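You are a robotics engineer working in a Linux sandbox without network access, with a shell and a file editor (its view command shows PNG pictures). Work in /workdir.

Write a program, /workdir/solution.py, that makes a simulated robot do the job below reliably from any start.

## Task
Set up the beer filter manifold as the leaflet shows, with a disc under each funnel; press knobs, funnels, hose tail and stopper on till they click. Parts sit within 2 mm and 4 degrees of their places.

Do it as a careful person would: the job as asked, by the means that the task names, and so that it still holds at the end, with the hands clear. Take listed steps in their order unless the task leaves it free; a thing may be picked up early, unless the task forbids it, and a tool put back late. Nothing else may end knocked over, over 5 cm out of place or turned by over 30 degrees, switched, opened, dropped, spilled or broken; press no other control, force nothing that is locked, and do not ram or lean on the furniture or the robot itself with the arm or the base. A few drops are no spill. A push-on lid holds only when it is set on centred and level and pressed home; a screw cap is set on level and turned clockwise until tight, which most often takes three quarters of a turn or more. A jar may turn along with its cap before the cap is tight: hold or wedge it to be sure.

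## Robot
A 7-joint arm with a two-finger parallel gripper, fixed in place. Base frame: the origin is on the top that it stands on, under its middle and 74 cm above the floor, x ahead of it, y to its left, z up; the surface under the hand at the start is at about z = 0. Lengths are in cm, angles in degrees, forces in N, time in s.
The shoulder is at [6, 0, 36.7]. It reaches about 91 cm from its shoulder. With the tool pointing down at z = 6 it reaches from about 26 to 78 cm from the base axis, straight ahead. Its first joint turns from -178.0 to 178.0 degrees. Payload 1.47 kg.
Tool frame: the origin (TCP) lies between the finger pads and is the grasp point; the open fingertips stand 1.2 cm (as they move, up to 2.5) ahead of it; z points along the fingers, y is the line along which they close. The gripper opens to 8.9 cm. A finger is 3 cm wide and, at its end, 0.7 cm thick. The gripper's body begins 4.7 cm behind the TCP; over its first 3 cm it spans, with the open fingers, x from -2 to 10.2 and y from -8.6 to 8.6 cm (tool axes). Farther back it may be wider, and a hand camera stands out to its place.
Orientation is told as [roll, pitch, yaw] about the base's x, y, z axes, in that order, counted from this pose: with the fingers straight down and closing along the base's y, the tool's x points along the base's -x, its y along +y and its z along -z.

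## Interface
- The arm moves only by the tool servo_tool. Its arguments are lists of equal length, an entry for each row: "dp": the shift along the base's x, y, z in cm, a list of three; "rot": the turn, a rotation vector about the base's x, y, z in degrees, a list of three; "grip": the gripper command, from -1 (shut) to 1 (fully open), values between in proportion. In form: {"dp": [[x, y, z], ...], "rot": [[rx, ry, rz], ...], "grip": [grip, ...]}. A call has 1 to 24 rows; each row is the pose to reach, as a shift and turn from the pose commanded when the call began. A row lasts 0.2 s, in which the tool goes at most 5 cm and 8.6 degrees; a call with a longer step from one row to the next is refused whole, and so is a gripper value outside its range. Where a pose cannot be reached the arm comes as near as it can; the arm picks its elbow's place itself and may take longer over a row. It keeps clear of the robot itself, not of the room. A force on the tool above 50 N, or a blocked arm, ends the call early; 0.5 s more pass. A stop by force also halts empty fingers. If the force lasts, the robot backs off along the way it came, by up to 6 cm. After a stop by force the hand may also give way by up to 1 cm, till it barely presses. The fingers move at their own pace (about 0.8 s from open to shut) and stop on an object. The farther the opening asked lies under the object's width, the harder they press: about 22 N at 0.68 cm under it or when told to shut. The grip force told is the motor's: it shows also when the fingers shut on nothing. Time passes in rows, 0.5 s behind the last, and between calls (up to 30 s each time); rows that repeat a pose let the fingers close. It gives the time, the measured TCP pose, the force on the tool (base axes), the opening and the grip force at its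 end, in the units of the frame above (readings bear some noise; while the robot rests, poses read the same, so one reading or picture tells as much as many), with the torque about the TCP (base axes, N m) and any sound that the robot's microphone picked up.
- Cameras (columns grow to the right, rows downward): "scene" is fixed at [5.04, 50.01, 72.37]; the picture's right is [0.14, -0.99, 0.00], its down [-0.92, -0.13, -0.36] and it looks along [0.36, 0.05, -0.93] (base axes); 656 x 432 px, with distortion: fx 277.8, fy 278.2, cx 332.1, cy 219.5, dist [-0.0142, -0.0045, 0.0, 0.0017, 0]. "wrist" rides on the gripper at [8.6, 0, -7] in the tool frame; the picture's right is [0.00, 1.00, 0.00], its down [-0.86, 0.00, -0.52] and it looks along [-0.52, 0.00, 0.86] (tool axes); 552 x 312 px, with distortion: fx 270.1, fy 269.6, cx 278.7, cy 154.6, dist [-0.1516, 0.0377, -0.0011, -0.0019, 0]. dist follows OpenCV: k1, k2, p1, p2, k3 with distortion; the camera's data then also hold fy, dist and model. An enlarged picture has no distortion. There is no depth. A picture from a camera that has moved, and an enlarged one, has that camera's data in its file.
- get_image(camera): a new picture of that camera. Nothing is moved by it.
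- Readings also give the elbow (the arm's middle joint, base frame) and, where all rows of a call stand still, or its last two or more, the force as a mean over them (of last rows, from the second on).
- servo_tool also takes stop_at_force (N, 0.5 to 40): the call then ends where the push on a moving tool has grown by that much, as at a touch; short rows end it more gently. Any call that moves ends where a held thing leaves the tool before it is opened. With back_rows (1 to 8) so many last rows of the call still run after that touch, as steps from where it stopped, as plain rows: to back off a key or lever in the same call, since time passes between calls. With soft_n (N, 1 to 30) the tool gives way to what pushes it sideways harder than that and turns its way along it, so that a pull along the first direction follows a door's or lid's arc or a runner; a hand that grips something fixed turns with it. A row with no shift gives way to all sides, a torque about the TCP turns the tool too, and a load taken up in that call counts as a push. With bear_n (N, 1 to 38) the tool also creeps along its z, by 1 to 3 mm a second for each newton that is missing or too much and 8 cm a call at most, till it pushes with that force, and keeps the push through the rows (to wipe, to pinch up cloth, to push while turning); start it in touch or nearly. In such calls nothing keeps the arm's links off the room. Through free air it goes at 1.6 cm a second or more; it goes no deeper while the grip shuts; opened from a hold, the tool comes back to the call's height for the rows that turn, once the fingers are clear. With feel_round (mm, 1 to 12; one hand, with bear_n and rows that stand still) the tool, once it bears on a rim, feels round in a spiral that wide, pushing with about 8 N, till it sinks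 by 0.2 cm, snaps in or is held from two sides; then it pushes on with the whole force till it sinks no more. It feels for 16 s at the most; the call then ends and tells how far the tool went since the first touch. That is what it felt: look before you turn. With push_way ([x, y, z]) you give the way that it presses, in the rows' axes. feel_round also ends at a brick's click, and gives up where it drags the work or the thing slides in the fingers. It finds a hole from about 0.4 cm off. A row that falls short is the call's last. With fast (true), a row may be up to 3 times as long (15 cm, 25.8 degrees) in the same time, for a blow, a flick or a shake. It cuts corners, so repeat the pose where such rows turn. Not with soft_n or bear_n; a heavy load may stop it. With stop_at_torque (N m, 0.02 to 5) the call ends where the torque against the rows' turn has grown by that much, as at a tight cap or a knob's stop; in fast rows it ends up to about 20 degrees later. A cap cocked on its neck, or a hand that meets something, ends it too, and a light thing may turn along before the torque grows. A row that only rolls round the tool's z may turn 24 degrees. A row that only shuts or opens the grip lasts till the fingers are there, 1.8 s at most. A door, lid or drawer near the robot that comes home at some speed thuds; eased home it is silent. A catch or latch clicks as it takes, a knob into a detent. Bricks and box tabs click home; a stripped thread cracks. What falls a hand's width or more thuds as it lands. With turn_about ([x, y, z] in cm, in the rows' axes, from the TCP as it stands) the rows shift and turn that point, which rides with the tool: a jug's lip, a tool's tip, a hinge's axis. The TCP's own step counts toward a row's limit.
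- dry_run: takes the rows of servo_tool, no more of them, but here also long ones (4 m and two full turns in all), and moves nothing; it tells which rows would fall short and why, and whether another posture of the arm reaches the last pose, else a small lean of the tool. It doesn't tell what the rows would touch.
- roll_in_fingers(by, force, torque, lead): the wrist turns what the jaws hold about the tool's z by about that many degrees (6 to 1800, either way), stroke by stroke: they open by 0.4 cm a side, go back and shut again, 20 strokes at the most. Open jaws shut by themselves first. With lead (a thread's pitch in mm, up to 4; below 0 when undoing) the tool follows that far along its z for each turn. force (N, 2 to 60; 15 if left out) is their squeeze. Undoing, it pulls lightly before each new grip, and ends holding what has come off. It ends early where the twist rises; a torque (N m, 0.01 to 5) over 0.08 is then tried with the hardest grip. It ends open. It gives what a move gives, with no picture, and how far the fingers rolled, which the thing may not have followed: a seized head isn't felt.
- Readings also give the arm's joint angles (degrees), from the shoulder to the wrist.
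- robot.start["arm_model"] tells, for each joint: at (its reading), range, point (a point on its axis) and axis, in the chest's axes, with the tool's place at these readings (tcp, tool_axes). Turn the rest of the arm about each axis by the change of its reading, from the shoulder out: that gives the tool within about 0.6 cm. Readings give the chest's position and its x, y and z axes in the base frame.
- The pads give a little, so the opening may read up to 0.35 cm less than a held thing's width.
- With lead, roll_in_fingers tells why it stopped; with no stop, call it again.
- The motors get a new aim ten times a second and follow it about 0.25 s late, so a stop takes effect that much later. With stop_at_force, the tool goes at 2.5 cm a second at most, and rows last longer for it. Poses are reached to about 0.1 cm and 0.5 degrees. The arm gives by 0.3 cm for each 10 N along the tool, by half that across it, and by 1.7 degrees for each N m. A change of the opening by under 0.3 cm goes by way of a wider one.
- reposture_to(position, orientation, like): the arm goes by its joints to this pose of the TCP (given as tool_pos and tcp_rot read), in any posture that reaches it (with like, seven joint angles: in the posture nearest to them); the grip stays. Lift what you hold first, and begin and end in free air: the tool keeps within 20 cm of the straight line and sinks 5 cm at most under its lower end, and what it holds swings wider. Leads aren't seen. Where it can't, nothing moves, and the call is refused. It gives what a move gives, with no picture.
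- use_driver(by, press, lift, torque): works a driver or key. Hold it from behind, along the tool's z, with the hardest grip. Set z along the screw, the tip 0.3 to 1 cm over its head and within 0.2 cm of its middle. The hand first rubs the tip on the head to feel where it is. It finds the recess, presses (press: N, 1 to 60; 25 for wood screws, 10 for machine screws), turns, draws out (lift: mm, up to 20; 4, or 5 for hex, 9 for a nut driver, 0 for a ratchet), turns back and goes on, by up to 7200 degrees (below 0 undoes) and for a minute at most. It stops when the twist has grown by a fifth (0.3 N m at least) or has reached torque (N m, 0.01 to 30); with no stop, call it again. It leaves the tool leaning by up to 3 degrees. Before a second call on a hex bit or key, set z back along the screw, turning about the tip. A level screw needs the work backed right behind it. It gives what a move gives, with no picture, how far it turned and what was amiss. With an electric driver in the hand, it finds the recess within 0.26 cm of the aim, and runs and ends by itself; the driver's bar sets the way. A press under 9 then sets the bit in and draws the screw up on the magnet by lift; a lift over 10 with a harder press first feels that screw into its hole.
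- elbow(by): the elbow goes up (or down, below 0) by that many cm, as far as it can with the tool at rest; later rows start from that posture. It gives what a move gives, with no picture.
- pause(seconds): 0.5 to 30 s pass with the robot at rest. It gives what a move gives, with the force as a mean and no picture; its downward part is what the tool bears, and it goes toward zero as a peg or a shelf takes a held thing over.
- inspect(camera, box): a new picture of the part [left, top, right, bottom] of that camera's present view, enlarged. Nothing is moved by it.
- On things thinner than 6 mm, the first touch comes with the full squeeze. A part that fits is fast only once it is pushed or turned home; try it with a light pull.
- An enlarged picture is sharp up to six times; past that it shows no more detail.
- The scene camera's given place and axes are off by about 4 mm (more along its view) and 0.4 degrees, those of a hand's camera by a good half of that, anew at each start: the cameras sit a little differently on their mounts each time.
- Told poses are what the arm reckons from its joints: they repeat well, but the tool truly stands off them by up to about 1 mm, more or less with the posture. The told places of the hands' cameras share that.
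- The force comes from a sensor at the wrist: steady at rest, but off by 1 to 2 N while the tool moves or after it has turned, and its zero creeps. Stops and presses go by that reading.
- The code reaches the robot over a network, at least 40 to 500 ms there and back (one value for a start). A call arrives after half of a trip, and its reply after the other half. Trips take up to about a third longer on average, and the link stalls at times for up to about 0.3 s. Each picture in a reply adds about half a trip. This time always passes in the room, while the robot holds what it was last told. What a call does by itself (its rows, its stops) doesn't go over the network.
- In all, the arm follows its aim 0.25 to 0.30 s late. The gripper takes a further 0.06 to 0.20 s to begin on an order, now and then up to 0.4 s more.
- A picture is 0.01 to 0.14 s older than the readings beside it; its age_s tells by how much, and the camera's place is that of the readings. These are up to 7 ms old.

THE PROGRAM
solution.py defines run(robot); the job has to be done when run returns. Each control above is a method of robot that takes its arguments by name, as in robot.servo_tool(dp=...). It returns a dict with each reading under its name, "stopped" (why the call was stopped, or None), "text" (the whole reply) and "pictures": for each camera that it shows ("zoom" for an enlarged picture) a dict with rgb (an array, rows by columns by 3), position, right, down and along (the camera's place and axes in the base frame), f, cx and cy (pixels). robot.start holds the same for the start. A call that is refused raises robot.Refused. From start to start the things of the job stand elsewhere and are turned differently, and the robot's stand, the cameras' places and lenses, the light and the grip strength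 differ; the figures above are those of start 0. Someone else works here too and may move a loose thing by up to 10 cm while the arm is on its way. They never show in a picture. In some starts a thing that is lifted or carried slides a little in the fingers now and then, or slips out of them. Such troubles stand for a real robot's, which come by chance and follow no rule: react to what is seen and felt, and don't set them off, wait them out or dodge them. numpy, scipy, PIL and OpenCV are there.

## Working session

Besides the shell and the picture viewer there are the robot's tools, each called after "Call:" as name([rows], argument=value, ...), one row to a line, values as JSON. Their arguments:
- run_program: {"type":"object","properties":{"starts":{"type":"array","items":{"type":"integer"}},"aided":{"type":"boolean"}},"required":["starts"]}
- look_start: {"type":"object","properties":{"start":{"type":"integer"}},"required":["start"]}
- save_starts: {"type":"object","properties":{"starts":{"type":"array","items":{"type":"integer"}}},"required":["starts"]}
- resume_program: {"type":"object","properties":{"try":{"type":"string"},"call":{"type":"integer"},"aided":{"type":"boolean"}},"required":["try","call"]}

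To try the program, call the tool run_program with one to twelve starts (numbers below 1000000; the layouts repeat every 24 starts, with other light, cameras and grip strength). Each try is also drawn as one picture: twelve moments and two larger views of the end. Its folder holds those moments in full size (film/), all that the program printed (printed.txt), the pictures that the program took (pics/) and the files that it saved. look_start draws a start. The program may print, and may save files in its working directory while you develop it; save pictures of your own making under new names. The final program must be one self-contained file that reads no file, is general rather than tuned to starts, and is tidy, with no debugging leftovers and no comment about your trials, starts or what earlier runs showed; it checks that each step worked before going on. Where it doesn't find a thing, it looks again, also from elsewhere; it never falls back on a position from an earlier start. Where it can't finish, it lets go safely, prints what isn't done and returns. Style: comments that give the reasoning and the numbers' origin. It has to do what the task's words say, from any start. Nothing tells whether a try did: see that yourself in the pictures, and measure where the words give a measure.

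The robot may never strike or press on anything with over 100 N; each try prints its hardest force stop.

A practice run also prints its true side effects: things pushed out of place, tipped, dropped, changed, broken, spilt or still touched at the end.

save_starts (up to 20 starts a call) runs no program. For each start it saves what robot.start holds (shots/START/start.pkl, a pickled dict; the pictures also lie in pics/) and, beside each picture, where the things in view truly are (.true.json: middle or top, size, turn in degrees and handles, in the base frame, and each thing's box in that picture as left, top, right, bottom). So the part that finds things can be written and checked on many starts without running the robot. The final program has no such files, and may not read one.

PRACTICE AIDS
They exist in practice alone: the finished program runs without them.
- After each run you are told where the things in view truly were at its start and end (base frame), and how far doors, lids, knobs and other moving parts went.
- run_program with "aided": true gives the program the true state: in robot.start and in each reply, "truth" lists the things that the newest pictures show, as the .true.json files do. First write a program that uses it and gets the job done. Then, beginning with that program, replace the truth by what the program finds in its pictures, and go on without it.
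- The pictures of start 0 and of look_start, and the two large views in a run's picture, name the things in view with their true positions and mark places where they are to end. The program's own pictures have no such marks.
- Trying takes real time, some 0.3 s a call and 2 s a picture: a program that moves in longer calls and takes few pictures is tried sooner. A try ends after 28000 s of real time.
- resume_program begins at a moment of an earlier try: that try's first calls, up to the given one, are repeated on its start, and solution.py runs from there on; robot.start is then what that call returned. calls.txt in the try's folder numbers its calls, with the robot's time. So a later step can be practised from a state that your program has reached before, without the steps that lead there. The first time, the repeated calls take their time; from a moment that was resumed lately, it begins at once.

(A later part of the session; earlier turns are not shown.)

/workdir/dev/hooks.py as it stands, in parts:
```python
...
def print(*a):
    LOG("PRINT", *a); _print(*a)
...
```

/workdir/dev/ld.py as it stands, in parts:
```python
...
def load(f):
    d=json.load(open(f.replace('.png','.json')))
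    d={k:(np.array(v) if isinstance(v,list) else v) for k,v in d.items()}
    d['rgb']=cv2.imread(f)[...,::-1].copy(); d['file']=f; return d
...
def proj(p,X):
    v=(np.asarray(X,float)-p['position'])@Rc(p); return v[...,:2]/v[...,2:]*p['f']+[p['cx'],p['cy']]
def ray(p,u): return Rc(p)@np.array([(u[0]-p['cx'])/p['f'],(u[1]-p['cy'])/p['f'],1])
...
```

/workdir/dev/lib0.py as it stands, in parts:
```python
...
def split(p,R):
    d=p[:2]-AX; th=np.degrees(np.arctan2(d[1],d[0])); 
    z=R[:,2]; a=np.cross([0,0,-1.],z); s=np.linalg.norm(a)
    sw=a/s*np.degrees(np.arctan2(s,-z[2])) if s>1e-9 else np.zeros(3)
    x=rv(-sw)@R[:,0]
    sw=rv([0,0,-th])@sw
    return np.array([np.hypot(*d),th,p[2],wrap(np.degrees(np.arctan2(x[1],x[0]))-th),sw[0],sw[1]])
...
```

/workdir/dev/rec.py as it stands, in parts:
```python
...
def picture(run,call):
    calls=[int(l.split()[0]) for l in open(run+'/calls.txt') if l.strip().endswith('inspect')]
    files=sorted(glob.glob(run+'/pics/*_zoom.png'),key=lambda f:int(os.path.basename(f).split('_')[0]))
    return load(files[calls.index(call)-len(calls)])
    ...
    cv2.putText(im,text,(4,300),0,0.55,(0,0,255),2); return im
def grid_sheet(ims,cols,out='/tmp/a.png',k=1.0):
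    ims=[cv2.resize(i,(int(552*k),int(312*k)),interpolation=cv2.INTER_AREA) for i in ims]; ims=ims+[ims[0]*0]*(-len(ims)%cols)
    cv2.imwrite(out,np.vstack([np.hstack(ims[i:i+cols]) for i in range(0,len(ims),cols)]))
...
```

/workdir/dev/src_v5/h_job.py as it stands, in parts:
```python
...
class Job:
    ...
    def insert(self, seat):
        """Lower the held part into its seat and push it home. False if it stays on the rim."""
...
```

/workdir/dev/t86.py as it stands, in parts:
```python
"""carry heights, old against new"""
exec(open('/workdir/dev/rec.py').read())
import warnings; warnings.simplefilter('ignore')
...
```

View /workdir/runs/067_start135/film.png

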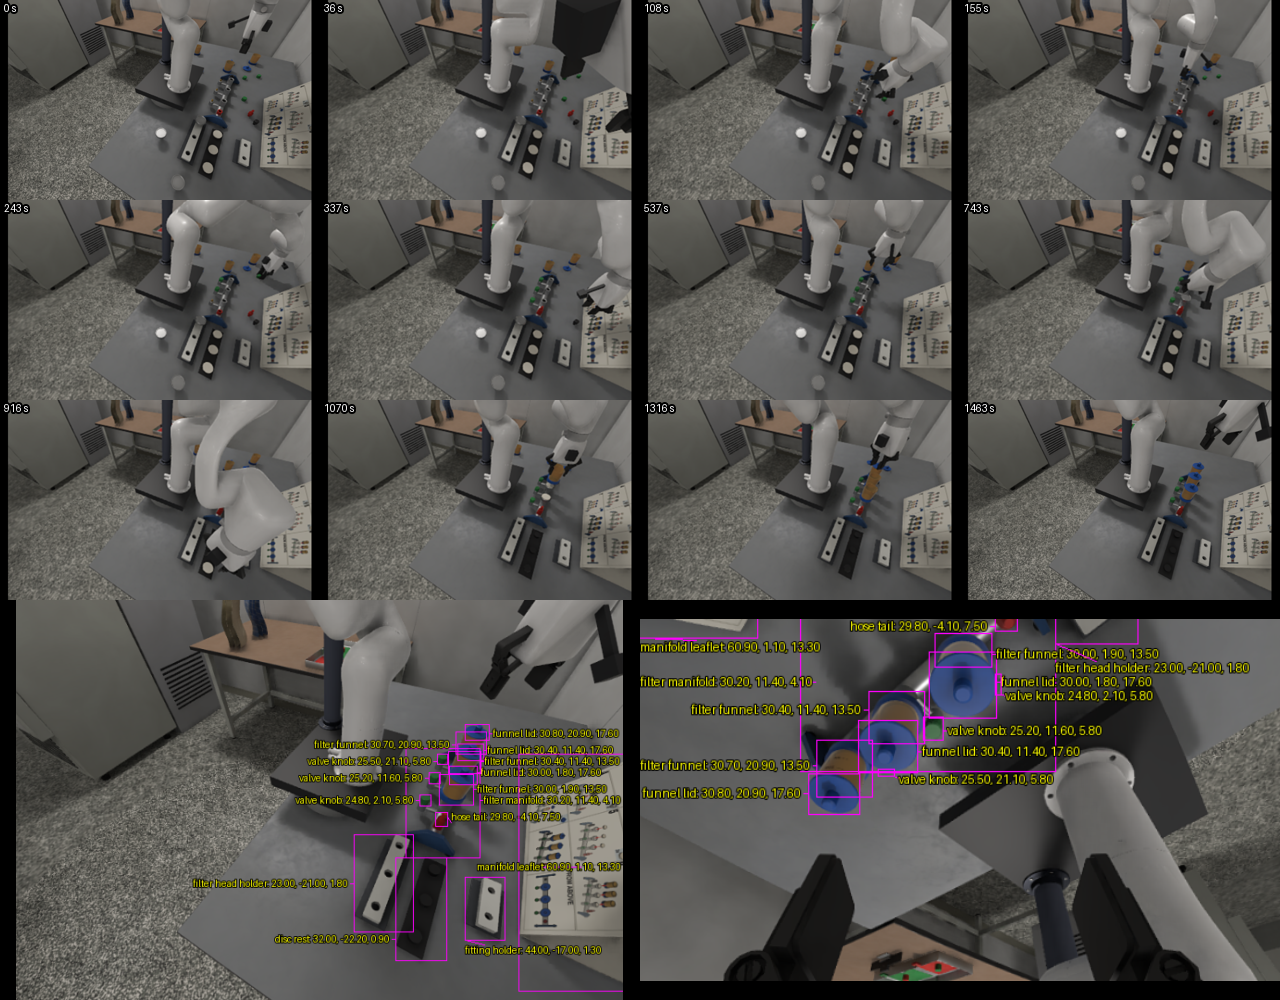

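```bash
cd /workdir; ls runs/067_start135 runs/067_start135/film; ls runs/067_start135/pics | wc -l; cat runs/067_start135/printed.txt
```

```text
runs/067_start135:
calls.txt
film
film.png
pics
printed.txt
solution.py

runs/067_start135/film:
00_0s.png
01_36s.png
02_108s.png
03_155s.png
04_243s.png
05_337s.png
06_537s.png
07_743s.png
08_916s.png
09_1070s.png
10_1316s.png
11_1463s.png
398
Looking again, as the stopper lies otherwise than it seemed.
Looking again, as it slipped out of the fingers.
Looking again, as it slipped out of the fingers.
Looking again, as the filter head is not where it was.
Looking again, as it slipped out of the fingers.
Looking again, as the funnel is not home.
```

```bash
cd /workdir; cat dev/ld.py; cat > dev/verify.py <<'E'
"""sheet: for each try, the last close picture of the stopper's seat and of each disc before its funnel covers it"""
import sys,glob,os,json,numpy as np,cv2
sys.path.insert(0,'/workdir/dev'); from ld import load
rows=[]
for arg in sys.argv[1:]:
    run,x,y,a=arg.split(','); x,y,a=float(x),float(y),np.radians(float(a))
    ax=np.array([np.cos(a),np.sin(a),0]); o=np.array([x,y,0])-0.15*np.array([np.sin(a),-np.cos(a),0])
    fs=sorted(glob.glob(run+'/pics/*_zoom.json'),key=lambda f:int(os.path.basename(f).split('_')[0]))
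    ps=[load(f[:-4]+'png') for f in fs]; row=[]
    for name,t in [('stopper',o-15.5*ax+[0,0,7])]+[('disc',o+s*ax+[0,0,11.1]) for s in (-9.5,0,9.5)]:
        best=None
        for f,p in zip(fs,ps):
            d=t-p['position']; z=d@p['along']
            if z<1: continue
            u,v=p['cx']+p['f']*(d@p['right'])/z,p['cy']+p['f']*(d@p['down'])/z; s=p['f']/z; h,w=p['rgb'].shape[:2]
            if s<22 or abs(u-w/2)>w*.25 or abs(v-h/2)>h*.3: continue
            r=int(s*3.3); im=cv2.getRectSubPix(np.ascontiguousarray(p['rgb']),(2*r,2*r),(u,v)); im=cv2.resize(im,(170,170),interpolation=cv2.INTER_AREA)
            hsv=cv2.cvtColor(im,cv2.COLOR_RGB2HSV)
            if name=='disc' and (hsv[...,1]>90).mean()>0.12: continue
            best=(f,im)
        im=np.zeros((170,170,3),np.uint8) if best is None else np.ascontiguousarray(np.clip(best[1][...,::-1]*1.3,0,255).astype(np.uint8))
        cv2.putText(im,run[-3:]+' '+(os.path.basename(best[0])[:4] if best else ''),(2,12),0,0.4,(0,0,255),1); row.append(im)
    rows.append(np.hstack(row))
rows+=[rows[0]*0]*(len(rows)%2)
cv2.imwrite('/tmp/a.png',np.vstack([np.hstack(rows[i:i+2]) for i in range(0,len(rows),2)]))
E
python dev/verify.py runs/067_start132,29.9,11.9,-91 runs/067_start133,31.4,17,-90 runs/067_start134,32,16.8,-91 runs/067_start135,30.2,11.4,-92 runs/067_start136,31.1,1.8,-91 runs/067_start137,31.7,8.1,-93
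```

```text
import json,cv2,numpy as np,glob
def load(f):
    d=json.load(open(f.replace('.png','.json')))
    d={k:(np.array(v) if isinstance(v,list) else v) for k,v in d.items()}
    d['rgb']=cv2.imread(f)[...,::-1].copy(); d['file']=f; return d
def Rc(p): return np.array([p['right'],p['down'],p['along']]).T
def proj(p,X):
    v=(np.asarray(X,float)-p['position'])@Rc(p); return v[...,:2]/v[...,2:]*p['f']+[p['cx'],p['cy']]
def ray(p,u): return Rc(p)@np.array([(u[0]-p['cx'])/p['f'],(u[1]-p['cy'])/p['f'],1])
def atz(p,u,z): d=ray(p,u); return p['position']+d*(z-p['position'][2])/d[2]
def tri(obs):
    A=np.zeros((3,3));b=np.zeros(3)
    for p,u in obs:
        d=ray(p,u);d/=np.linalg.norm(d);M=np.eye(3)-np.outer(d,d);A+=M;b+=M@p['position']
    return np.linalg.solve(A,b)
```

View /tmp/a.png

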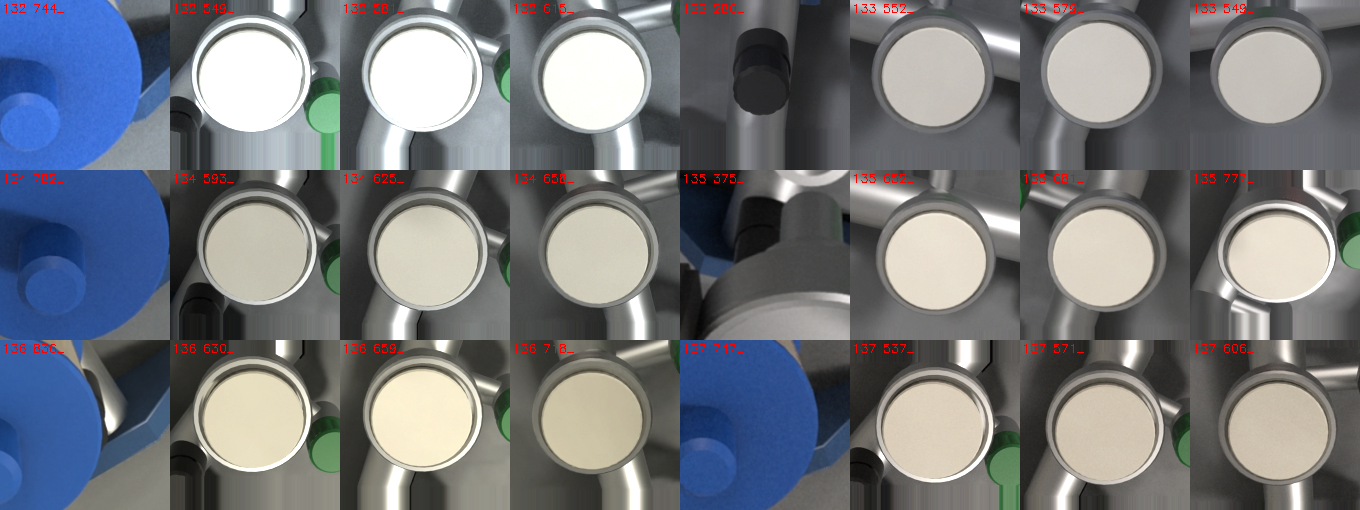

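```bash
cd /workdir; python - <<'E'
import glob,os,cv2,numpy as np,sys
sys.path.insert(0,'dev'); from ld import *
run='runs/067_start135'
fs=sorted(glob.glob(run+'/pics/*_zoom.png'),key=lambda f:int(os.path.basename(f).split('_')[0]))
n=lambda f:int(os.path.basename(f).split('_')[0])
print([n(f) for f in fs if n(f)>250])
def tile(f):
    im=cv2.resize(cv2.imread(f),(276,156),interpolation=cv2.INTER_AREA); im=np.clip(im*1.25,0,255).astype(np.uint8); cv2.putText(im,str(n(f)),(2,14),0,0.5,(0,0,255),1); return im
sel=[f for f in fs if 270<n(f)<345][-12:]+[f for f in fs if 700<n(f)<830][:30]
ims=[tile(f) for f in sel]; ims+=[ims[0]*0]*(-len(ims)%6)
cv2.imwrite('/tmp/a.png',np.vstack([np.hstack(ims[i:i+6]) for i in range(0,len(ims),6)]))
E
```

```text
[260, 261, 267, 271, 272, 277, 280, 295, 304, 307, 312, 313, 318, 321, 336, 344, 348, 352, 353, 359, 362, 374, 375, 383, 386, 387, 393, 397, 409, 410, 420, 423, 424, 429, 432, 436, 439, 443, 447, 448, 454, 457, 466, 467, 474, 478, 479, 484, 487, 495, 496, 530, 534, 535, 540, 543, 554, 555, 590, 593, 594, 600, 603, 613, 614, 649, 652, 653, 657, 660, 668, 669, 678, 681, 682, 688, 691, 703, 704, 712, 715, 716, 722, 725, 738, 743, 744, 747, 750, 751, 754, 757, 760, 764, 767, 770, 777, 778, 787, 790, 818, 819, 825, 829, 832, 833, 836, 837, 842, 845, 853, 854, 860, 863, 864, 870, 873, 884, 885, 894, 897, 898, 903, 906, 919, 920, 929, 932, 935, 936, 939, 943, 944, 947, 950, 951]
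```

View /tmp/a.png

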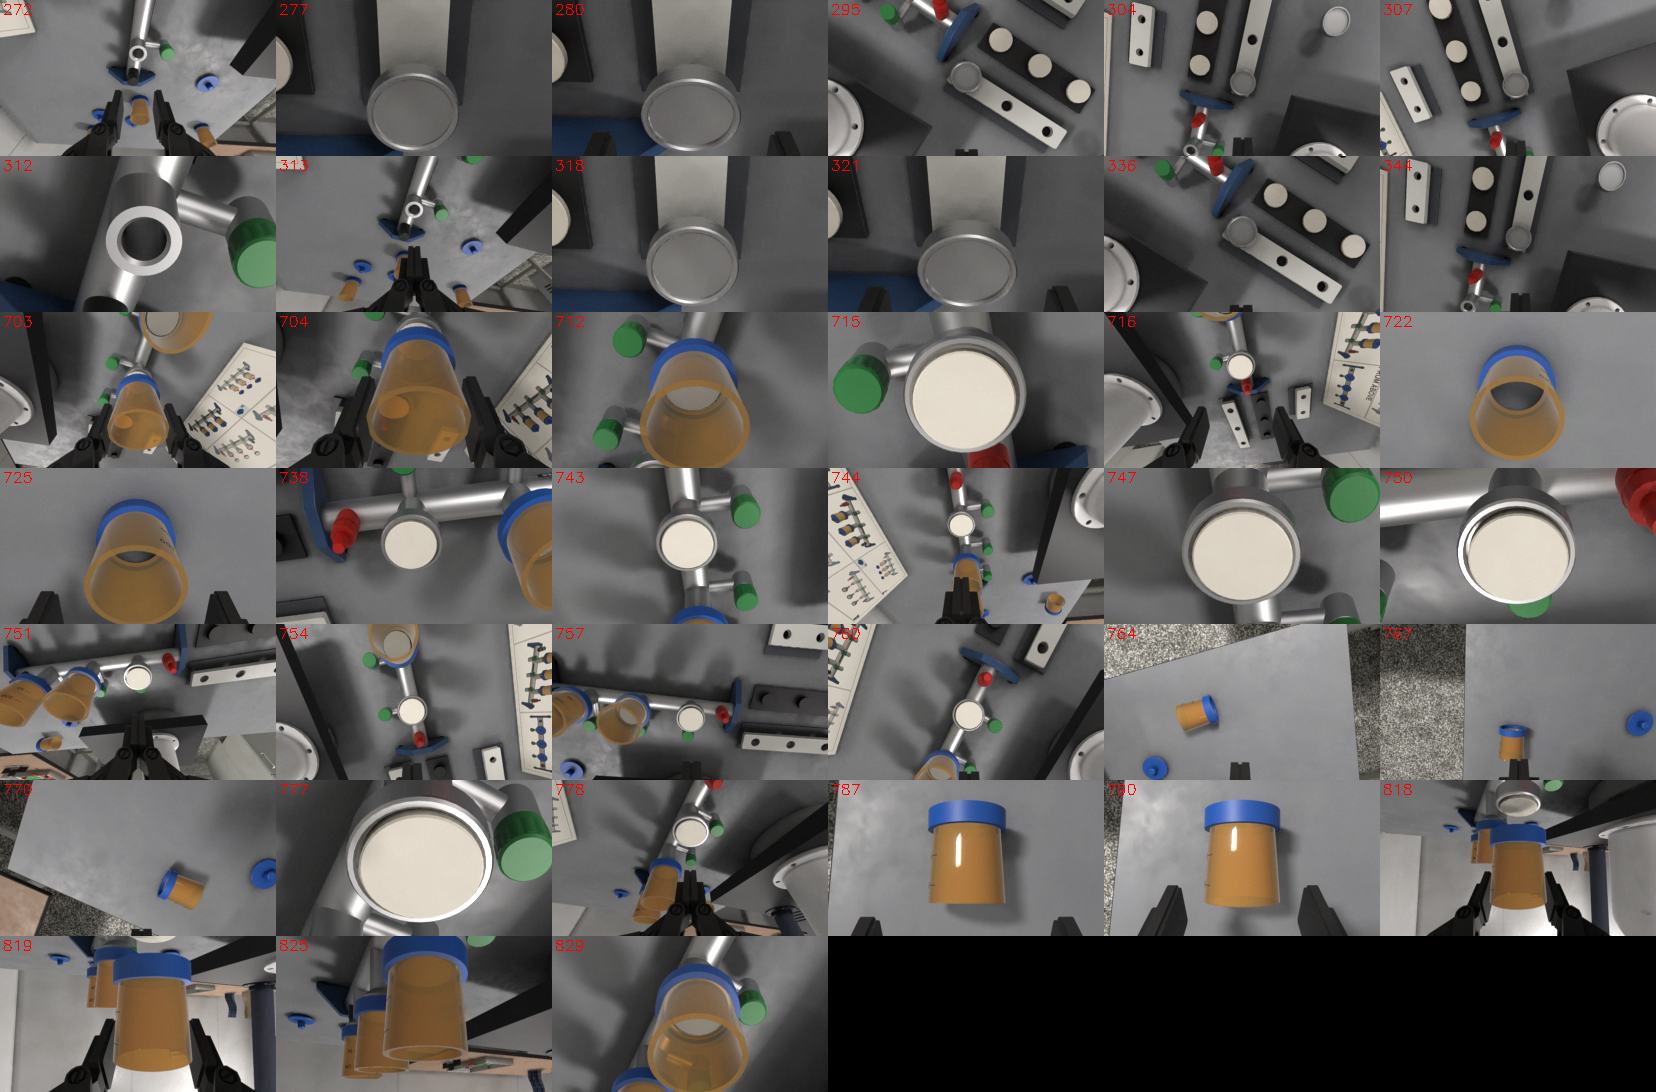

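```bash
cd /workdir; python - <<'E'
import cv2,numpy as np
ims=[np.clip(cv2.imread(f'runs/067_start135/pics/{n}_zoom.png')*1.5,0,255).astype(np.uint8) for n in (267,352)]
cv2.imwrite('/tmp/a.png',np.hstack([cv2.resize(i,(552,312)) for i in ims]))
E
```

```text
(no output)
```

View /tmp/a.png

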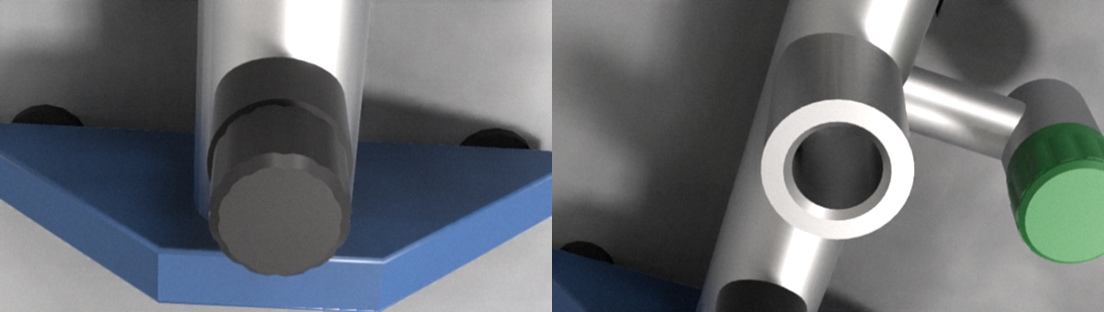

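Call:
run_program(starts=[138,139,140,141,142,143])

```text
start 138: the program ran to its end; ended at 1259 s after 774 calls; force stops 0; side effects: none; picture: runs/068_start138/film.png
truly, at the start (base frame, cm): filter manifold middle [25.0, 10.1, 4.1], turned -91.0 degrees; filter head middle [36.5, -6.9, 2.7], turned -161.0 degrees; sintered disc middle [27.4, -15.8, 2.1], turned -96.0 degrees; funnel lid middle [39.3, 30.5, 1.4], turned -113.0 degrees; filter head middle [8.0, -37.7, 2.7], turned 104.0 degrees; sintered disc middle [26.6, -23.7, 2.1], turned -96.0 degrees; funnel lid middle [35.5, 44.2, 1.4], turned 70.0 degrees; filter head middle [44.3, -35.8, 2.7], turned 101.0 degrees; sintered disc middle [25.8, -31.7, 2.1], turned -96.0 degrees; funnel lid middle [-2.6, 30.9, 1.4], turned -96.0 degrees; filter funnel middle [11.4, 27.6, 3.4], turned 63.0 degrees; valve knob middle [35.9, 14.8, 1.0], turned 89.0 degrees; filter funnel middle [0.5, 43.9, 3.4], turned 134.0 degrees; valve knob middle [18.9, 55.6, 1.0], turned -94.0 degrees; filter funnel middle [33.2, 61.9, 3.4], turned 136.0 degrees; valve knob middle [42.9, 42.5, 1.0], turned 111.0 degrees
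truly, at the end (base frame, cm): filter manifold middle [25.3, 11.5, 4.1], turned -89.0 degrees; funnel lid middle [25.3, 21.1, 17.6], turned -102.0 degrees; funnel lid middle [25.5, 11.6, 17.6], turned 44.0 degrees; funnel lid middle [25.6, 2.1, 17.6], turned 158.0 degrees; filter funnel middle [25.3, 21.1, 13.5], turned -11.0 degrees; valve knob middle [20.1, 21.0, 5.8], turned 125.0 degrees; filter funnel middle [25.5, 11.6, 13.5], turned 6.0 degrees; valve knob middle [20.3, 2.0, 5.8], turned -70.0 degrees; filter funnel middle [25.5, 2.1, 13.5], turned 44.0 degrees; hose tail middle [25.6, -3.9, 7.5], turned -43.0 degrees; end stopper middle [25.3, 27.1, 6.6], turned -106.0 degrees; manifold leaflet middle [55.4, 9.9, 13.3], turned -91.0 degrees
Looking again, as the valve knob is not home.
Looking again, as the manifold had to be drawn away from the stopper.

start 139: the program ran to its end; ended at 1182 s after 818 calls; force stops 0; side effects: none; picture: runs/068_start139/film.png
truly, at the start (base frame, cm): filter manifold middle [26.2, 14.5, 4.1], turned -87.0 degrees; filter head middle [18.9, -40.3, 2.7], turned 78.0 degrees; sintered disc middle [33.7, -10.5, 2.1], turned -94.0 degrees; funnel lid middle [61.8, 41.1, 1.4], turned 23.0 degrees; filter head middle [58.9, -14.5, 2.7], turned -78.0 degrees; sintered disc middle [33.2, -18.5, 2.1], turned -94.0 degrees; funnel lid middle [43.4, 32.9, 1.4], turned 34.0 degrees; filter head middle [43.6, -21.2, 2.7], turned -53.0 degrees; sintered disc middle [32.6, -26.5, 2.1], turned -94.0 degrees; funnel lid middle [34.0, 47.6, 1.4], turned 178.0 degrees; filter funnel middle [21.3, 48.1, 3.4], turned 166.0 degrees; valve knob middle [39.0, 15.3, 1.0], turned 158.0 degrees; filter funnel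 middle [43.3, 43.0, 3.4], turned 128.0 degrees; valve knob middle [6.9, 35.2, 1.0], turned 78.0 degrees; filter funnel middle [11.8, 51.5, 3.4], turned -147.0 degrees; valve knob middle [25.7, 41.4, 1.0], turned -84.0 degrees
truly, at the end (base frame, cm): filter manifold middle [26.2, 14.5, 4.1], turned -87.0 degrees; funnel lid middle [27.0, 5.1, 17.6], turned -175.0 degrees; funnel lid middle [25.8, 24.1, 17.6], turned 38.0 degrees; filter head middle [25.8, 24.0, 8.3], turned 34.0 degrees; funnel lid middle [26.4, 14.5, 17.6], turned 150.0 degrees; filter funnel middle [26.4, 14.5, 13.5], turned -136.0 degrees; valve knob middle [20.6, 23.7, 5.8], turned -77.0 degrees; filter funnel middle [25.8, 24.0, 13.5], turned 129.0 degrees; valve knob middle [21.7, 4.7, 5.8], turned 59.0 degrees; filter funnel middle [26.9, 5.1, 13.5], turned 161.0 degrees; valve knob middle [21.2, 14.2, 5.8], turned -34.0 degrees; hose tail middle [27.3, -0.9, 7.5], turned 39.0 degrees; end stopper middle [25.5, 30.0, 6.6], turned -99.0 degrees; fitting holder middle [43.7, -5.7, 1.3], turned -62.0 degrees; disc rest middle [33.2, -18.5, 0.9], turned -94.0 degrees; filter head holder middle [23.0, -21.0, 1.8], turned -90.0 degrees
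Looking again, as the valve knob is not home.
Looking again, as the stopper lies otherwise than it seemed.
Looking again, as it slipped out of the fingers.
Looking again, as the stopper lies otherwise than it seemed.
Looking again, as it slipped out of the fingers.

start 140: the program ran to its end; ended at 1425 s after 763 calls; force stops 0; side effects: none; picture: runs/068_start140/film.png
truly, at the start (base frame, cm): filter manifold middle [29.9, 13.9, 4.1], turned -86.0 degrees; filter head middle [24.2, -11.7, 3.7], turned -93.0 degrees; sintered disc middle [34.4, -15.6, 2.1], turned -90.0 degrees; funnel lid middle [26.6, 65.5, 1.4], turned -31.0 degrees; filter head middle [23.8, -19.7, 3.7], turned -93.0 degrees; sintered disc middle [34.3, -23.6, 2.1], turned -90.0 degrees; funnel lid middle [42.2, 45.6, 1.4], turned -109.0 degrees; filter head middle [13.9, -29.8, 2.7], turned -178.0 degrees; sintered disc middle [34.3, -31.6, 2.1], turned -90.0 degrees; funnel lid middle [28.7, 41.8, 1.4], turned 88.0 degrees; filter funnel middle [17.8, 34.4, 3.4], turned -1.0 degrees; valve knob middle [52.9, 35.7, 1.0], turned -19.0 degrees; filter funnel middle [43.3, 28.8, 3.4], turned -35.0 degrees; valve knob middle [50.2, 44.6, 1.0], turned 103.0 degrees; filter funnel middle [6.6, 55.4, 3.4], turned -17.0 degrees; valve knob middle [36.3, 38.7, 1.0], turned -118.0 degrees
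truly, at the end (base frame, cm): filter manifold middle [29.8, 13.9, 4.1], turned -87.0 degrees; filter head middle [29.5, 23.4, 8.3], turned 30.0 degrees; funnel lid middle [30.5, 4.5, 17.6], turned -98.0 degrees; funnel lid middle [30.0, 14.0, 17.6], turned -130.0 degrees; funnel lid middle [29.4, 23.4, 17.6], turned 73.0 degrees; filter funnel middle [30.0, 13.9, 13.5], turned -48.0 degrees; valve knob middle [24.8, 13.6, 5.8], turned -117.0 degrees; filter funnel middle [29.5, 23.4, 13.5], turned -29.0 degrees; valve knob middle [25.4, 4.1, 5.8], turned 112.0 degrees; filter funnel middle [30.6, 4.4, 13.5], turned -99.0 degrees; valve knob middle [24.2, 23.1, 5.8], turned -13.0 degrees; hose tail middle [31.0, -1.6, 7.5], turned -29.0 degrees; end stopper middle [29.1, 29.4, 6.6], turned 162.0 degrees; manifold leaflet middle [61.0, 10.4, 13.3], turned -92.0 degrees; filter head holder middle [23.8, -19.7, 1.8], turned -93.0 degrees; fitting holder middle [44.0, -17.0, 1.3], turned -90.0 degrees
Looking again, as the filter head is not where it was.

start 141: the program ran to its end; ended at 1197 s after 715 calls; force stops 0; side effects: none; picture: runs/068_start141/film.png
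truly, at the start (base frame, cm): filter manifold middle [28.1, 13.2, 4.1], turned -80.0 degrees; filter head middle [14.5, -32.8, 2.7], turned -167.0 degrees; sintered disc middle [33.3, -12.6, 2.1], turned -82.0 degrees; funnel lid middle [44.8, 24.3, 1.4], turned -17.0 degrees; filter head middle [43.7, -34.6, 2.7], turned -50.0 degrees; sintered disc middle [34.4, -20.5, 2.1], turned -82.0 degrees; funnel lid middle [24.6, 55.4, 1.4], turned 152.0 degrees; filter head middle [46.1, -4.2, 2.7], turned -179.0 degrees; sintered disc middle [35.6, -28.4, 2.1], turned -82.0 degrees; funnel lid middle [43.0, 60.3, 1.4], turned 162.0 degrees; filter funnel middle [48.0, 46.3, 3.4], turned 77.0 degrees; valve knob middle [46.8, 13.9, 1.0], turned -132.0 degrees; filter funnel middle [20.5, 41.8, 3.4], turned -63.0 degrees; valve knob middle [48.3, 31.1, 1.0], turned -164.0 degrees; filter funnel middle [8.6, 47.3, 3.4], turned -13.0 degrees; valve knob middle [28.8, 47.5, 1.0], turned 62.0 degrees
truly, at the end (base frame, cm): filter manifold middle [27.9, 13.1, 4.1], turned -79.0 degrees; funnel lid middle [26.3, 22.6, 17.6], turned -4.0 degrees; funnel lid middle [28.2, 13.2, 17.6], turned 110.0 degrees; funnel lid middle [29.9, 3.9, 17.6], turned 108.0 degrees; filter funnel middle [28.1, 13.2, 13.5], turned 62.0 degrees; valve knob middle [21.3, 21.6, 5.8], turned 11.0 degrees; filter funnel middle [26.3, 22.5, 13.5], turned -86.0 degrees; valve knob middle [23.0, 12.2, 5.8], turned -90.0 degrees; filter funnel middle [29.9, 3.9, 13.5], turned -93.0 degrees; valve knob middle [24.8, 2.9, 5.8], turned 94.0 degrees; hose tail middle [31.0, -2.1, 7.5], turned 35.0 degrees; manifold leaflet middle [61.9, 13.0, 13.3], turned -90.0 degrees; filter head holder middle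 [23.0, -21.0, 1.8], turned -90.0 degrees
Looking again, as the filter head lies otherwise than it seemed.

start 142: the program ran to its end; ended at 1281 s after 849 calls; force stops 0; side effects: none; picture: runs/068_start142/film.png
truly, at the start (base frame, cm): filter manifold middle [22.4, 21.3, 4.1], turned -103.0 degrees; filter head middle [7.4, -26.2, 2.7], turned 7.0 degrees; sintered disc middle [30.7, -6.7, 2.1], turned -93.0 degrees; funnel lid middle [22.3, 46.9, 1.4], turned 158.0 degrees; filter head middle [10.1, -35.3, 2.7], turned 137.0 degrees; sintered disc middle [30.2, -14.7, 2.1], turned -93.0 degrees; funnel lid middle [35.7, 46.8, 1.4], turned 98.0 degrees; filter head middle [20.5, -22.1, 3.7], turned -92.0 degrees; sintered disc middle [29.8, -22.7, 2.1], turned -93.0 degrees; funnel lid middle [34.0, 72.5, 1.4], turned 35.0 degrees; filter funnel middle [29.3, 57.1, 3.4], turned 6.0 degrees; valve knob middle [41.8, 31.2, 1.0], turned 92.0 degrees; filter funnel middle [11.8, 51.2, 3.4], turned 54.0 degrees; valve knob middle [41.2, 17.4, 1.0], turned 10.0 degrees; filter funnel middle [11.7, 65.5, 3.4], turned -103.0 degrees; valve knob middle [51.8, 52.6, 1.0], turned -31.0 degrees
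truly, at the end (base frame, cm): filter manifold middle [22.4, 21.3, 4.1], turned -103.0 degrees; funnel lid middle [24.7, 30.5, 17.6], turned 151.0 degrees; funnel lid middle [22.5, 21.3, 17.6], turned 95.0 degrees; filter head middle [24.8, 30.5, 8.3], turned 72.0 degrees; funnel lid middle [20.3, 12.1, 17.6], turned 127.0 degrees; filter funnel middle [22.5, 21.2, 13.5], turned -9.0 degrees; valve knob middle [17.5, 22.5, 5.8], turned -86.0 degrees; filter funnel middle [24.8, 30.5, 13.5], turned 36.0 degrees; valve knob middle [19.7, 31.7, 5.8], turned 86.0 degrees; filter funnel middle [20.3, 12.1, 13.5], turned -169.0 degrees; valve knob middle [15.3, 13.2, 5.8], turned 71.0 degrees; hose tail middle [18.9, 6.2, 7.5], turned 127.0 degrees; filter head holder middle [20.8, -14.1, 1.8], turned -92.0 degrees
Looking again, as the valve knob is not where it was.
Looking again, as it slipped out of the fingers.
Looking again, as the hand did not get to the lid.
Looking again, as it slipped out of the fingers.

start 143: the program ran to its end; ended at 1085 s after 725 calls; force stops 0; side effects: none; picture: runs/068_start143/film.png
truly, at the start (base frame, cm): filter manifold middle [26.8, 13.2, 4.1], turned -74.0 degrees; filter head middle [49.1, -33.1, 2.7], turned -47.0 degrees; sintered disc middle [32.2, -12.6, 2.1], turned -90.0 degrees; funnel lid middle [-0.9, 56.6, 1.4], turned 55.0 degrees; filter head middle [25.7, -13.4, 1.7], turned -85.0 degrees; sintered disc middle [32.1, -20.6, 2.1], turned -90.0 degrees; funnel lid middle [27.6, 39.0, 1.4], turned -86.0 degrees; filter head middle [8.6, -28.5, 2.7], turned 132.0 degrees; sintered disc middle [32.1, -28.6, 2.1], turned -90.0 degrees; funnel lid middle [45.5, 31.7, 1.4], turned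 8.0 degrees; filter funnel middle [44.2, 15.5, 3.4], turned 161.0 degrees; valve knob middle [45.6, 50.4, 1.0], turned 141.0 degrees; filter funnel middle [2.8, 41.7, 3.4], turned -153.0 degrees; valve knob middle [56.1, 50.7, 1.0], turned -100.0 degrees; filter funnel middle [23.9, 51.4, 3.4], turned 33.0 degrees; valve knob middle [38.4, 49.0, 1.0], turned 58.0 degrees
truly, at the end (base frame, cm): filter manifold middle [26.7, 13.2, 4.1], turned -74.0 degrees; funnel lid middle [29.6, 4.2, 17.6], turned -29.0 degrees; funnel lid middle [24.2, 22.5, 17.6], turned -82.0 degrees; funnel lid middle [26.9, 13.3, 17.6], turned -21.0 degrees; filter funnel middle [24.2, 22.4, 13.5], turned -169.0 degrees; valve knob middle [21.9, 11.8, 5.8], turned 153.0 degrees; filter funnel middle [26.8, 13.3, 13.5], turned 131.0 degrees; valve knob middle [24.5, 2.7, 5.8], turned 23.0 degrees; filter funnel middle [29.5, 4.1, 13.5], turned -27.0 degrees; valve knob middle [19.2, 20.9, 5.8], turned -180.0 degrees; hose tail middle [31.1, -1.7, 7.5], turned -62.0 degrees; end stopper middle [22.6, 28.1, 6.6], turned -56.0 degrees; filter head holder middle [20.7, -20.0, 1.8], turned -82.0 degrees; manifold leaflet middle [62.0, 13.1, 13.3], turned -91.0 degrees; disc rest middle [32.1, -20.6, 0.9], turned -90.0 degrees
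Looking again, as the valve knob is not where it was.
```

```bash
cd /workdir; python - <<'E'
s=open('dev/verify.py').read()
s=s.replace("[('stopper',o-15.5*ax+[0,0,7])]+","[('stopper',o-15.5*ax+[0,0,7])]+[('knob',o-5.2*np.array([-ax[1],ax[0],0])+[0,0,5.8])]+")
s=s.replace("            best=(f,im)","            c=hsv[65:105,65:105]\n            if name=='stopper' and ((c[...,1]>90)&(c[...,2]>50)).mean()+(c[...,2]>110).mean()>0.15: continue\n            if name=='knob' and ((abs(c[...,0].astype(int)-64)<20)&(c[...,1]>60)).mean()<0.8: continue\n            best=(f,im)").replace('170','160').replace('65:105','60:100')
open('dev/verify.py','w').write(s)
E
python dev/verify.py runs/068_start138,25.3,11.5,-89 runs/068_start139,26.2,14.5,-87 runs/068_start140,29.8,13.9,-87 runs/068_start141,27.9,13.1,-79 runs/068_start142,22.4,21.3,-103 runs/068_start143,26.7,13.2,-74
```

```text
(no output)
```

View /tmp/a.png

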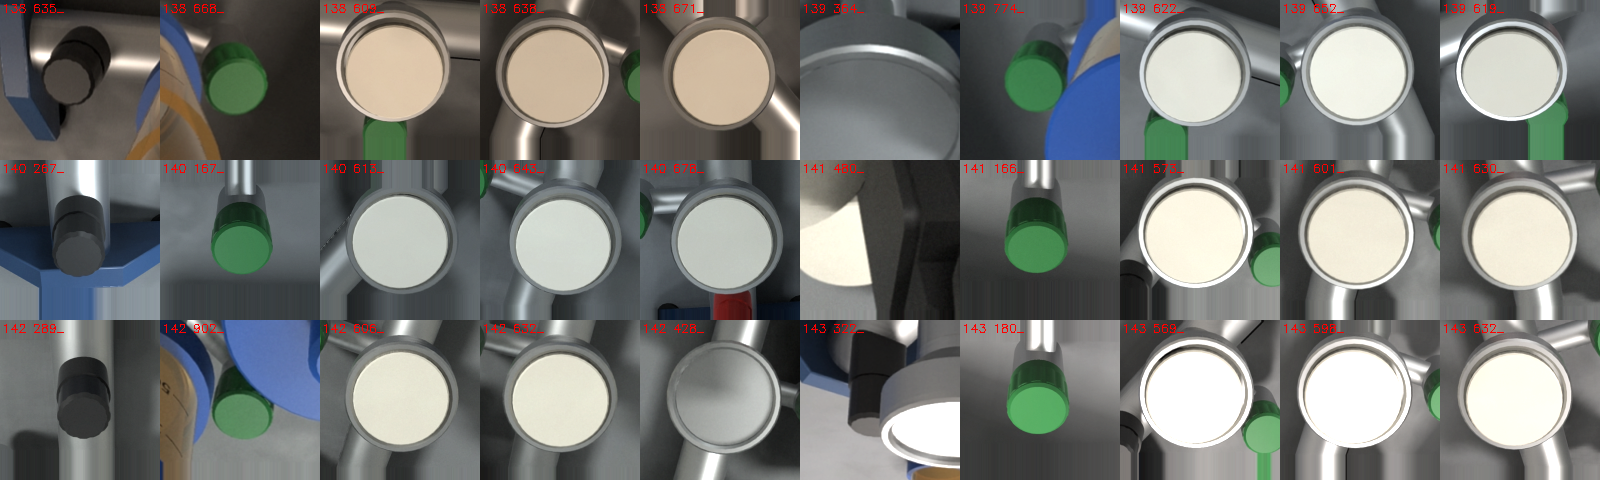

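```bash
cd /workdir; python - <<'E'
import glob,os,cv2,numpy as np,sys
n=lambda f:int(os.path.basename(f).split('_')[0])
def fs(run): return sorted(glob.glob(run+'/pics/*_zoom.png'),key=n)
def tile(f):
    im=cv2.resize(cv2.imread(f),(230,130),interpolation=cv2.INTER_AREA); im=np.clip(im*1.25,0,255).astype(np.uint8); cv2.putText(im,f[14:17]+' '+str(n(f)),(2,14),0,0.5,(0,0,255),1); return im
sel=[f for f in fs('runs/068_start141') if 255<n(f)<300][:7]+[f for f in fs('runs/068_start142') if 655<n(f)<900]
ims=[tile(f) for f in sel]; ims+=[ims[0]*0]*(-len(ims)%7)
cv2.imwrite('/tmp/a.png',np.vstack([np.hstack(ims[i:i+7]) for i in range(0,len(ims),7)]))
E
```

```text
(no output)
```

View /tmp/a.png

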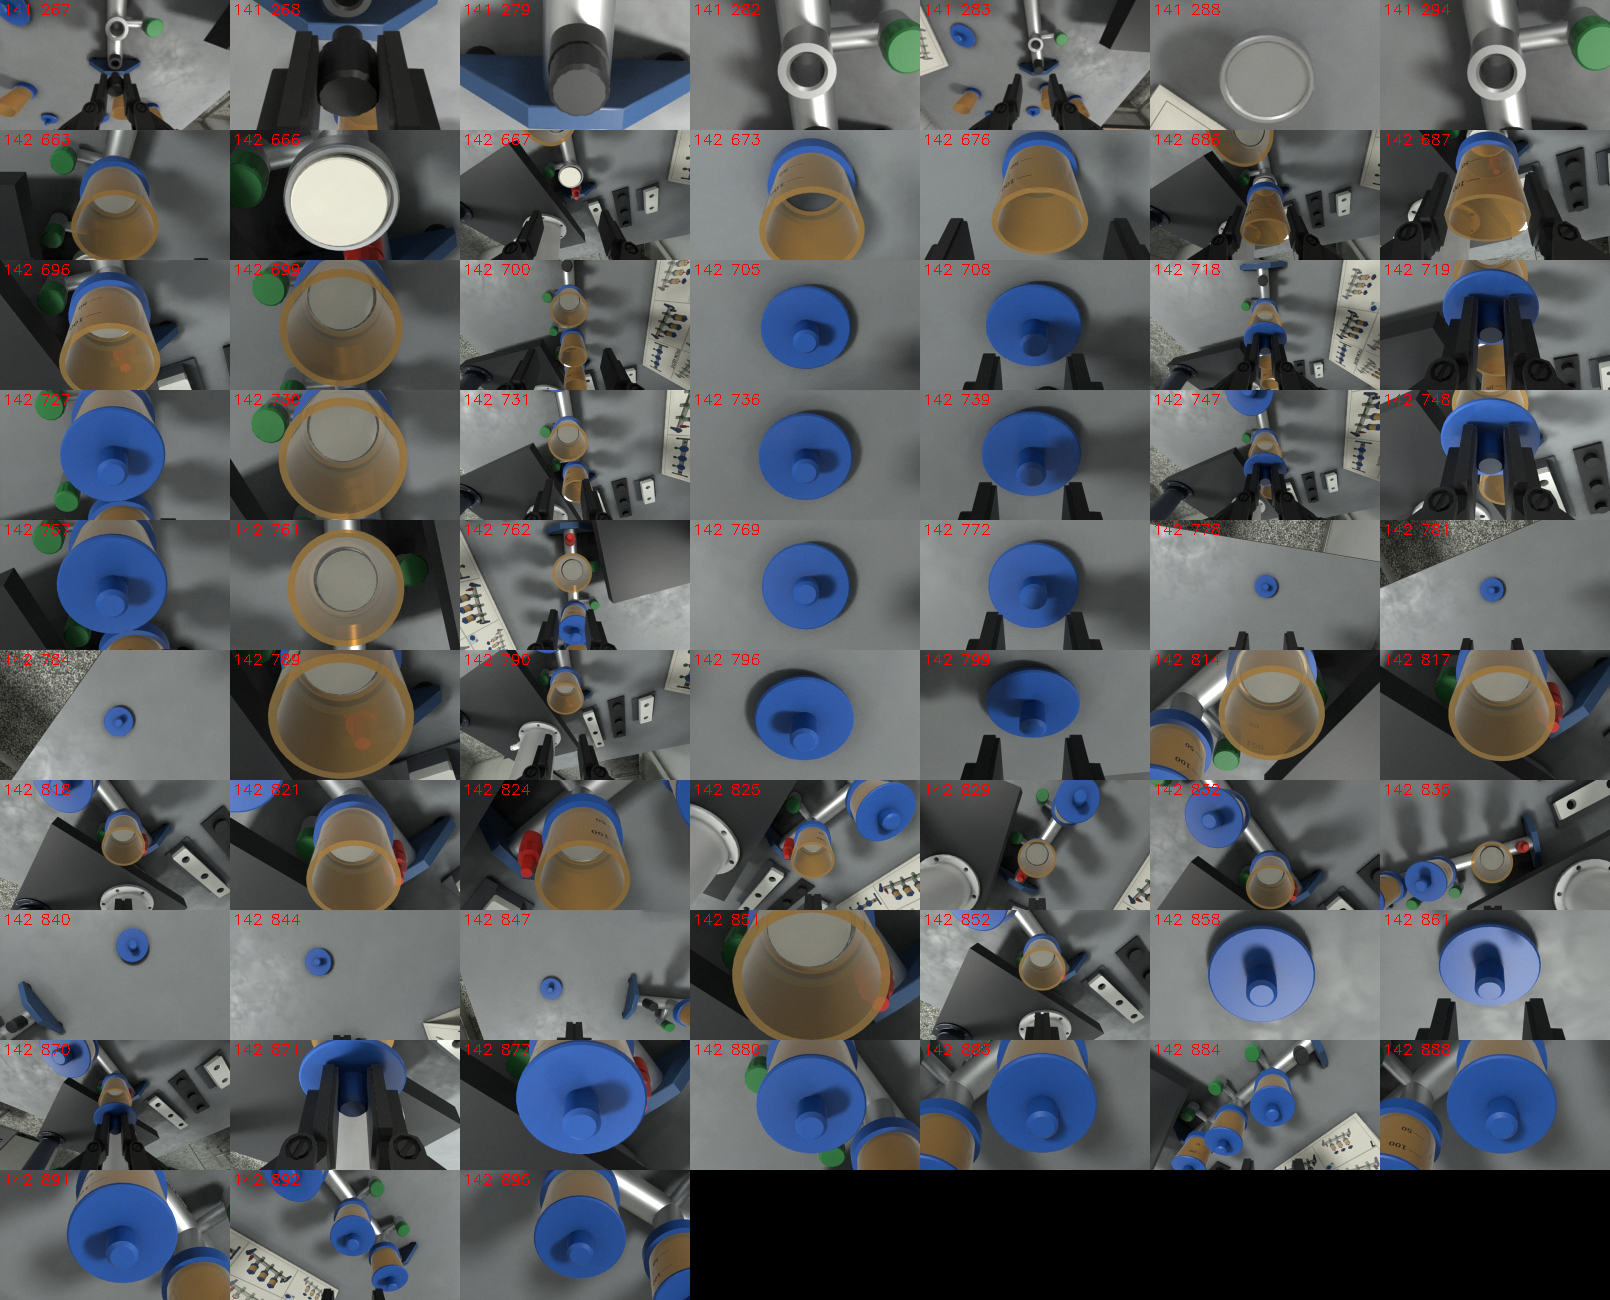

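Call:
run_program(starts=[144,145,146,147,148,149,150,151,152,153,154,155])

```text
start 144: the simulator could not run this start; take another

start 145: the program ran to its end; ended at 1175 s after 715 calls; force stops 0; side effects: none; picture: runs/069_start145/film.png
truly, at the start (base frame, cm): filter manifold middle [30.2, 12.2, 4.1], turned -89.0 degrees; filter head middle [45.4, -0.4, 2.7], turned -52.0 degrees; sintered disc middle [30.8, -14.6, 2.1], turned -78.0 degrees; funnel lid middle [9.9, 25.6, 1.4], turned -154.0 degrees; filter head middle [20.1, -29.6, 3.2], turned -97.0 degrees; sintered disc middle [32.4, -22.4, 2.1], turned -78.0 degrees; funnel lid middle [13.0, 60.7, 1.4], turned 158.0 degrees; filter head middle [21.4, -37.4, 2.7], turned -79.0 degrees; sintered disc middle [34.1, -30.3, 2.1], turned -78.0 degrees; funnel lid middle [42.9, 38.8, 1.4], turned -84.0 degrees; filter funnel middle [36.8, 49.2, 3.4], turned 139.0 degrees; valve knob middle [22.2, 38.6, 1.0], turned 157.0 degrees; filter funnel middle [24.3, 47.3, 3.4], turned 143.0 degrees; valve knob middle [18.2, 20.4, 1.0], turned -19.0 degrees; filter funnel middle [30.1, 57.8, 3.4], turned 90.0 degrees; valve knob middle [47.0, 19.9, 1.0], turned 111.0 degrees
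truly, at the end (base frame, cm): filter manifold middle [30.1, 12.2, 4.1], turned -89.0 degrees; funnel lid middle [30.1, 21.8, 17.6], turned 51.0 degrees; funnel lid middle [30.5, 2.8, 17.6], turned 81.0 degrees; funnel lid middle [30.3, 12.3, 17.6], turned -102.0 degrees; filter funnel middle [30.3, 12.3, 13.5], turned 107.0 degrees; valve knob middle [25.3, 2.6, 5.8], turned -115.0 degrees; filter funnel middle [30.1, 21.8, 13.5], turned 78.0 degrees; valve knob middle [24.8, 21.6, 5.8], turned -66.0 degrees; filter funnel middle [30.5, 2.8, 13.5], turned 30.0 degrees; valve knob middle [25.1, 12.1, 5.8], turned 162.0 degrees; hose tail middle [30.7, -3.3, 7.5], turned 101.0 degrees; end stopper middle [29.9, 27.7, 6.6], turned 160.0 degrees; manifold leaflet middle [61.1, 10.6, 13.3], turned -89.0 degrees; fitting holder middle [44.0, -17.0, 1.3], turned -90.0 degrees
Looking again, as the valve knob is not home.

start 146: the simulator could not run this start; take another

start 147: the simulator could not run this start; take another

start 148: the simulator could not run this start; take another

start 149: the simulator could not run this start; take another

start 150: the simulator could not run this start; take another

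start 151: the simulator could not run this start; take another

start 152: the program ran to its end; ended at 1166 s after 734 calls; force stops 0; side effects: none; picture: runs/069_start152/film.png
truly, at the start (base frame, cm): filter manifold middle [43.7, 1.5, 4.1], turned 90.0 degrees; filter head middle [15.2, -30.8, 2.7], turned -97.0 degrees; sintered disc middle [34.7, -25.5, 2.1], turned -90.0 degrees; funnel lid middle [19.3, 20.8, 1.4], turned -100.0 degrees; filter head middle [28.3, -5.7, 2.7], turned -26.0 degrees; sintered disc middle [34.7, -33.5, 2.1], turned -90.0 degrees; funnel lid middle [44.6, 36.4, 1.4], turned 168.0 degrees; filter head middle [46.9, -39.2, 2.7], turned -47.0 degrees; sintered disc middle [34.7, -41.5, 2.1], turned -90.0 degrees; funnel lid middle [-1.4, 31.5, 1.4], turned -13.0 degrees; filter funnel middle [31.6, 56.4, 3.4], turned 137.0 degrees; valve knob middle [44.4, 28.6, 1.0], turned 129.0 degrees; filter funnel middle [29.0, 45.3, 3.4], turned 9.0 degrees; valve knob middle [44.1, 51.4, 1.0], turned -65.0 degrees; filter funnel middle [13.3, 51.0, 3.4], turned 11.0 degrees; valve knob middle [30.4, 23.3, 1.0], turned -30.0 degrees
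truly, at the end (base frame, cm): filter manifold middle [43.7, 1.5, 4.1], turned 90.0 degrees; funnel lid middle [43.6, -8.0, 17.6], turned 163.0 degrees; funnel lid middle [43.5, 1.5, 17.6], turned 125.0 degrees; funnel lid middle [43.4, 11.0, 17.6], turned -165.0 degrees; filter funnel middle [43.5, 1.6, 13.5], turned 80.0 degrees; valve knob middle [48.7, 1.5, 5.8], turned -103.0 degrees; filter funnel middle [43.5, -8.0, 13.5], turned -48.0 degrees; valve knob middle [48.7, 11.0, 5.8], turned -123.0 degrees; filter funnel middle [43.4, 11.0, 13.5], turned -53.0 degrees; valve knob middle [48.7, -8.0, 5.8], turned -124.0 degrees; hose tail middle [43.5, 17.0, 7.5], turned 143.0 degrees; end stopper middle [43.5, -14.0, 6.6], turned 76.0 degrees; manifold leaflet middle [61.9, 3.0, 13.3], turned -90.0 degrees

start 153: the simulator could not run this start; take another

start 154: the simulator could not run this start; take another

start 155: the simulator could not run this start; take another
```

```bash
cd /workdir; ls -d runs/069*; for d in runs/069*; do echo $d $(ls $d | tr '\n' ' ') $(ls $d/pics 2>/dev/null | wc -l) $(tail -1 $d/calls.txt 2>/dev/null); done; df -h . /tmp | cat; free -m; du -sh runs; dmesg 2>/dev/null | tail -5; cat /sys/fs/cgroup/memory.max /sys/fs/cgroup/memory.peak /sys/fs/cgroup/memory.events 2>/dev/null
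```

```text
runs/069_start144
runs/069_start145
runs/069_start146
runs/069_start147
runs/069_start148
runs/069_start149
runs/069_start150
runs/069_start151
runs/069_start152
runs/069_start153
runs/069_start154
runs/069_start155
runs/069_start144 pics printed.txt solution.py 44
runs/069_start145 calls.txt film film.png pics printed.txt solution.py 324 715 1175.3 s servo_tool
runs/069_start146 pics printed.txt solution.py 44
runs/069_start147 pics printed.txt solution.py 44
runs/069_start148 pics printed.txt solution.py 44
runs/069_start149 pics printed.txt solution.py 44
runs/069_start150 pics printed.txt solution.py 44
runs/069_start151 pics printed.txt solution.py 44
runs/069_start152 calls.txt film film.png pics printed.txt solution.py 312 734 1166.2 s servo_tool
runs/069_start153 pics printed.txt solution.py 44
runs/069_start154 pics printed.txt solution.py 44
runs/069_start155 pics printed.txt solution.py 44
Filesystem      Size  Used Avail Use% Mounted on
/dev/vda        252G  7.8G   74G  10% /
/dev/vda        252G  7.8G   74G  10% /
               total        used        free      shared  buff/cache   available
Mem:            3984         395        3517          13         326        3589
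Swap:              0           0           0
6.3G	runs
```

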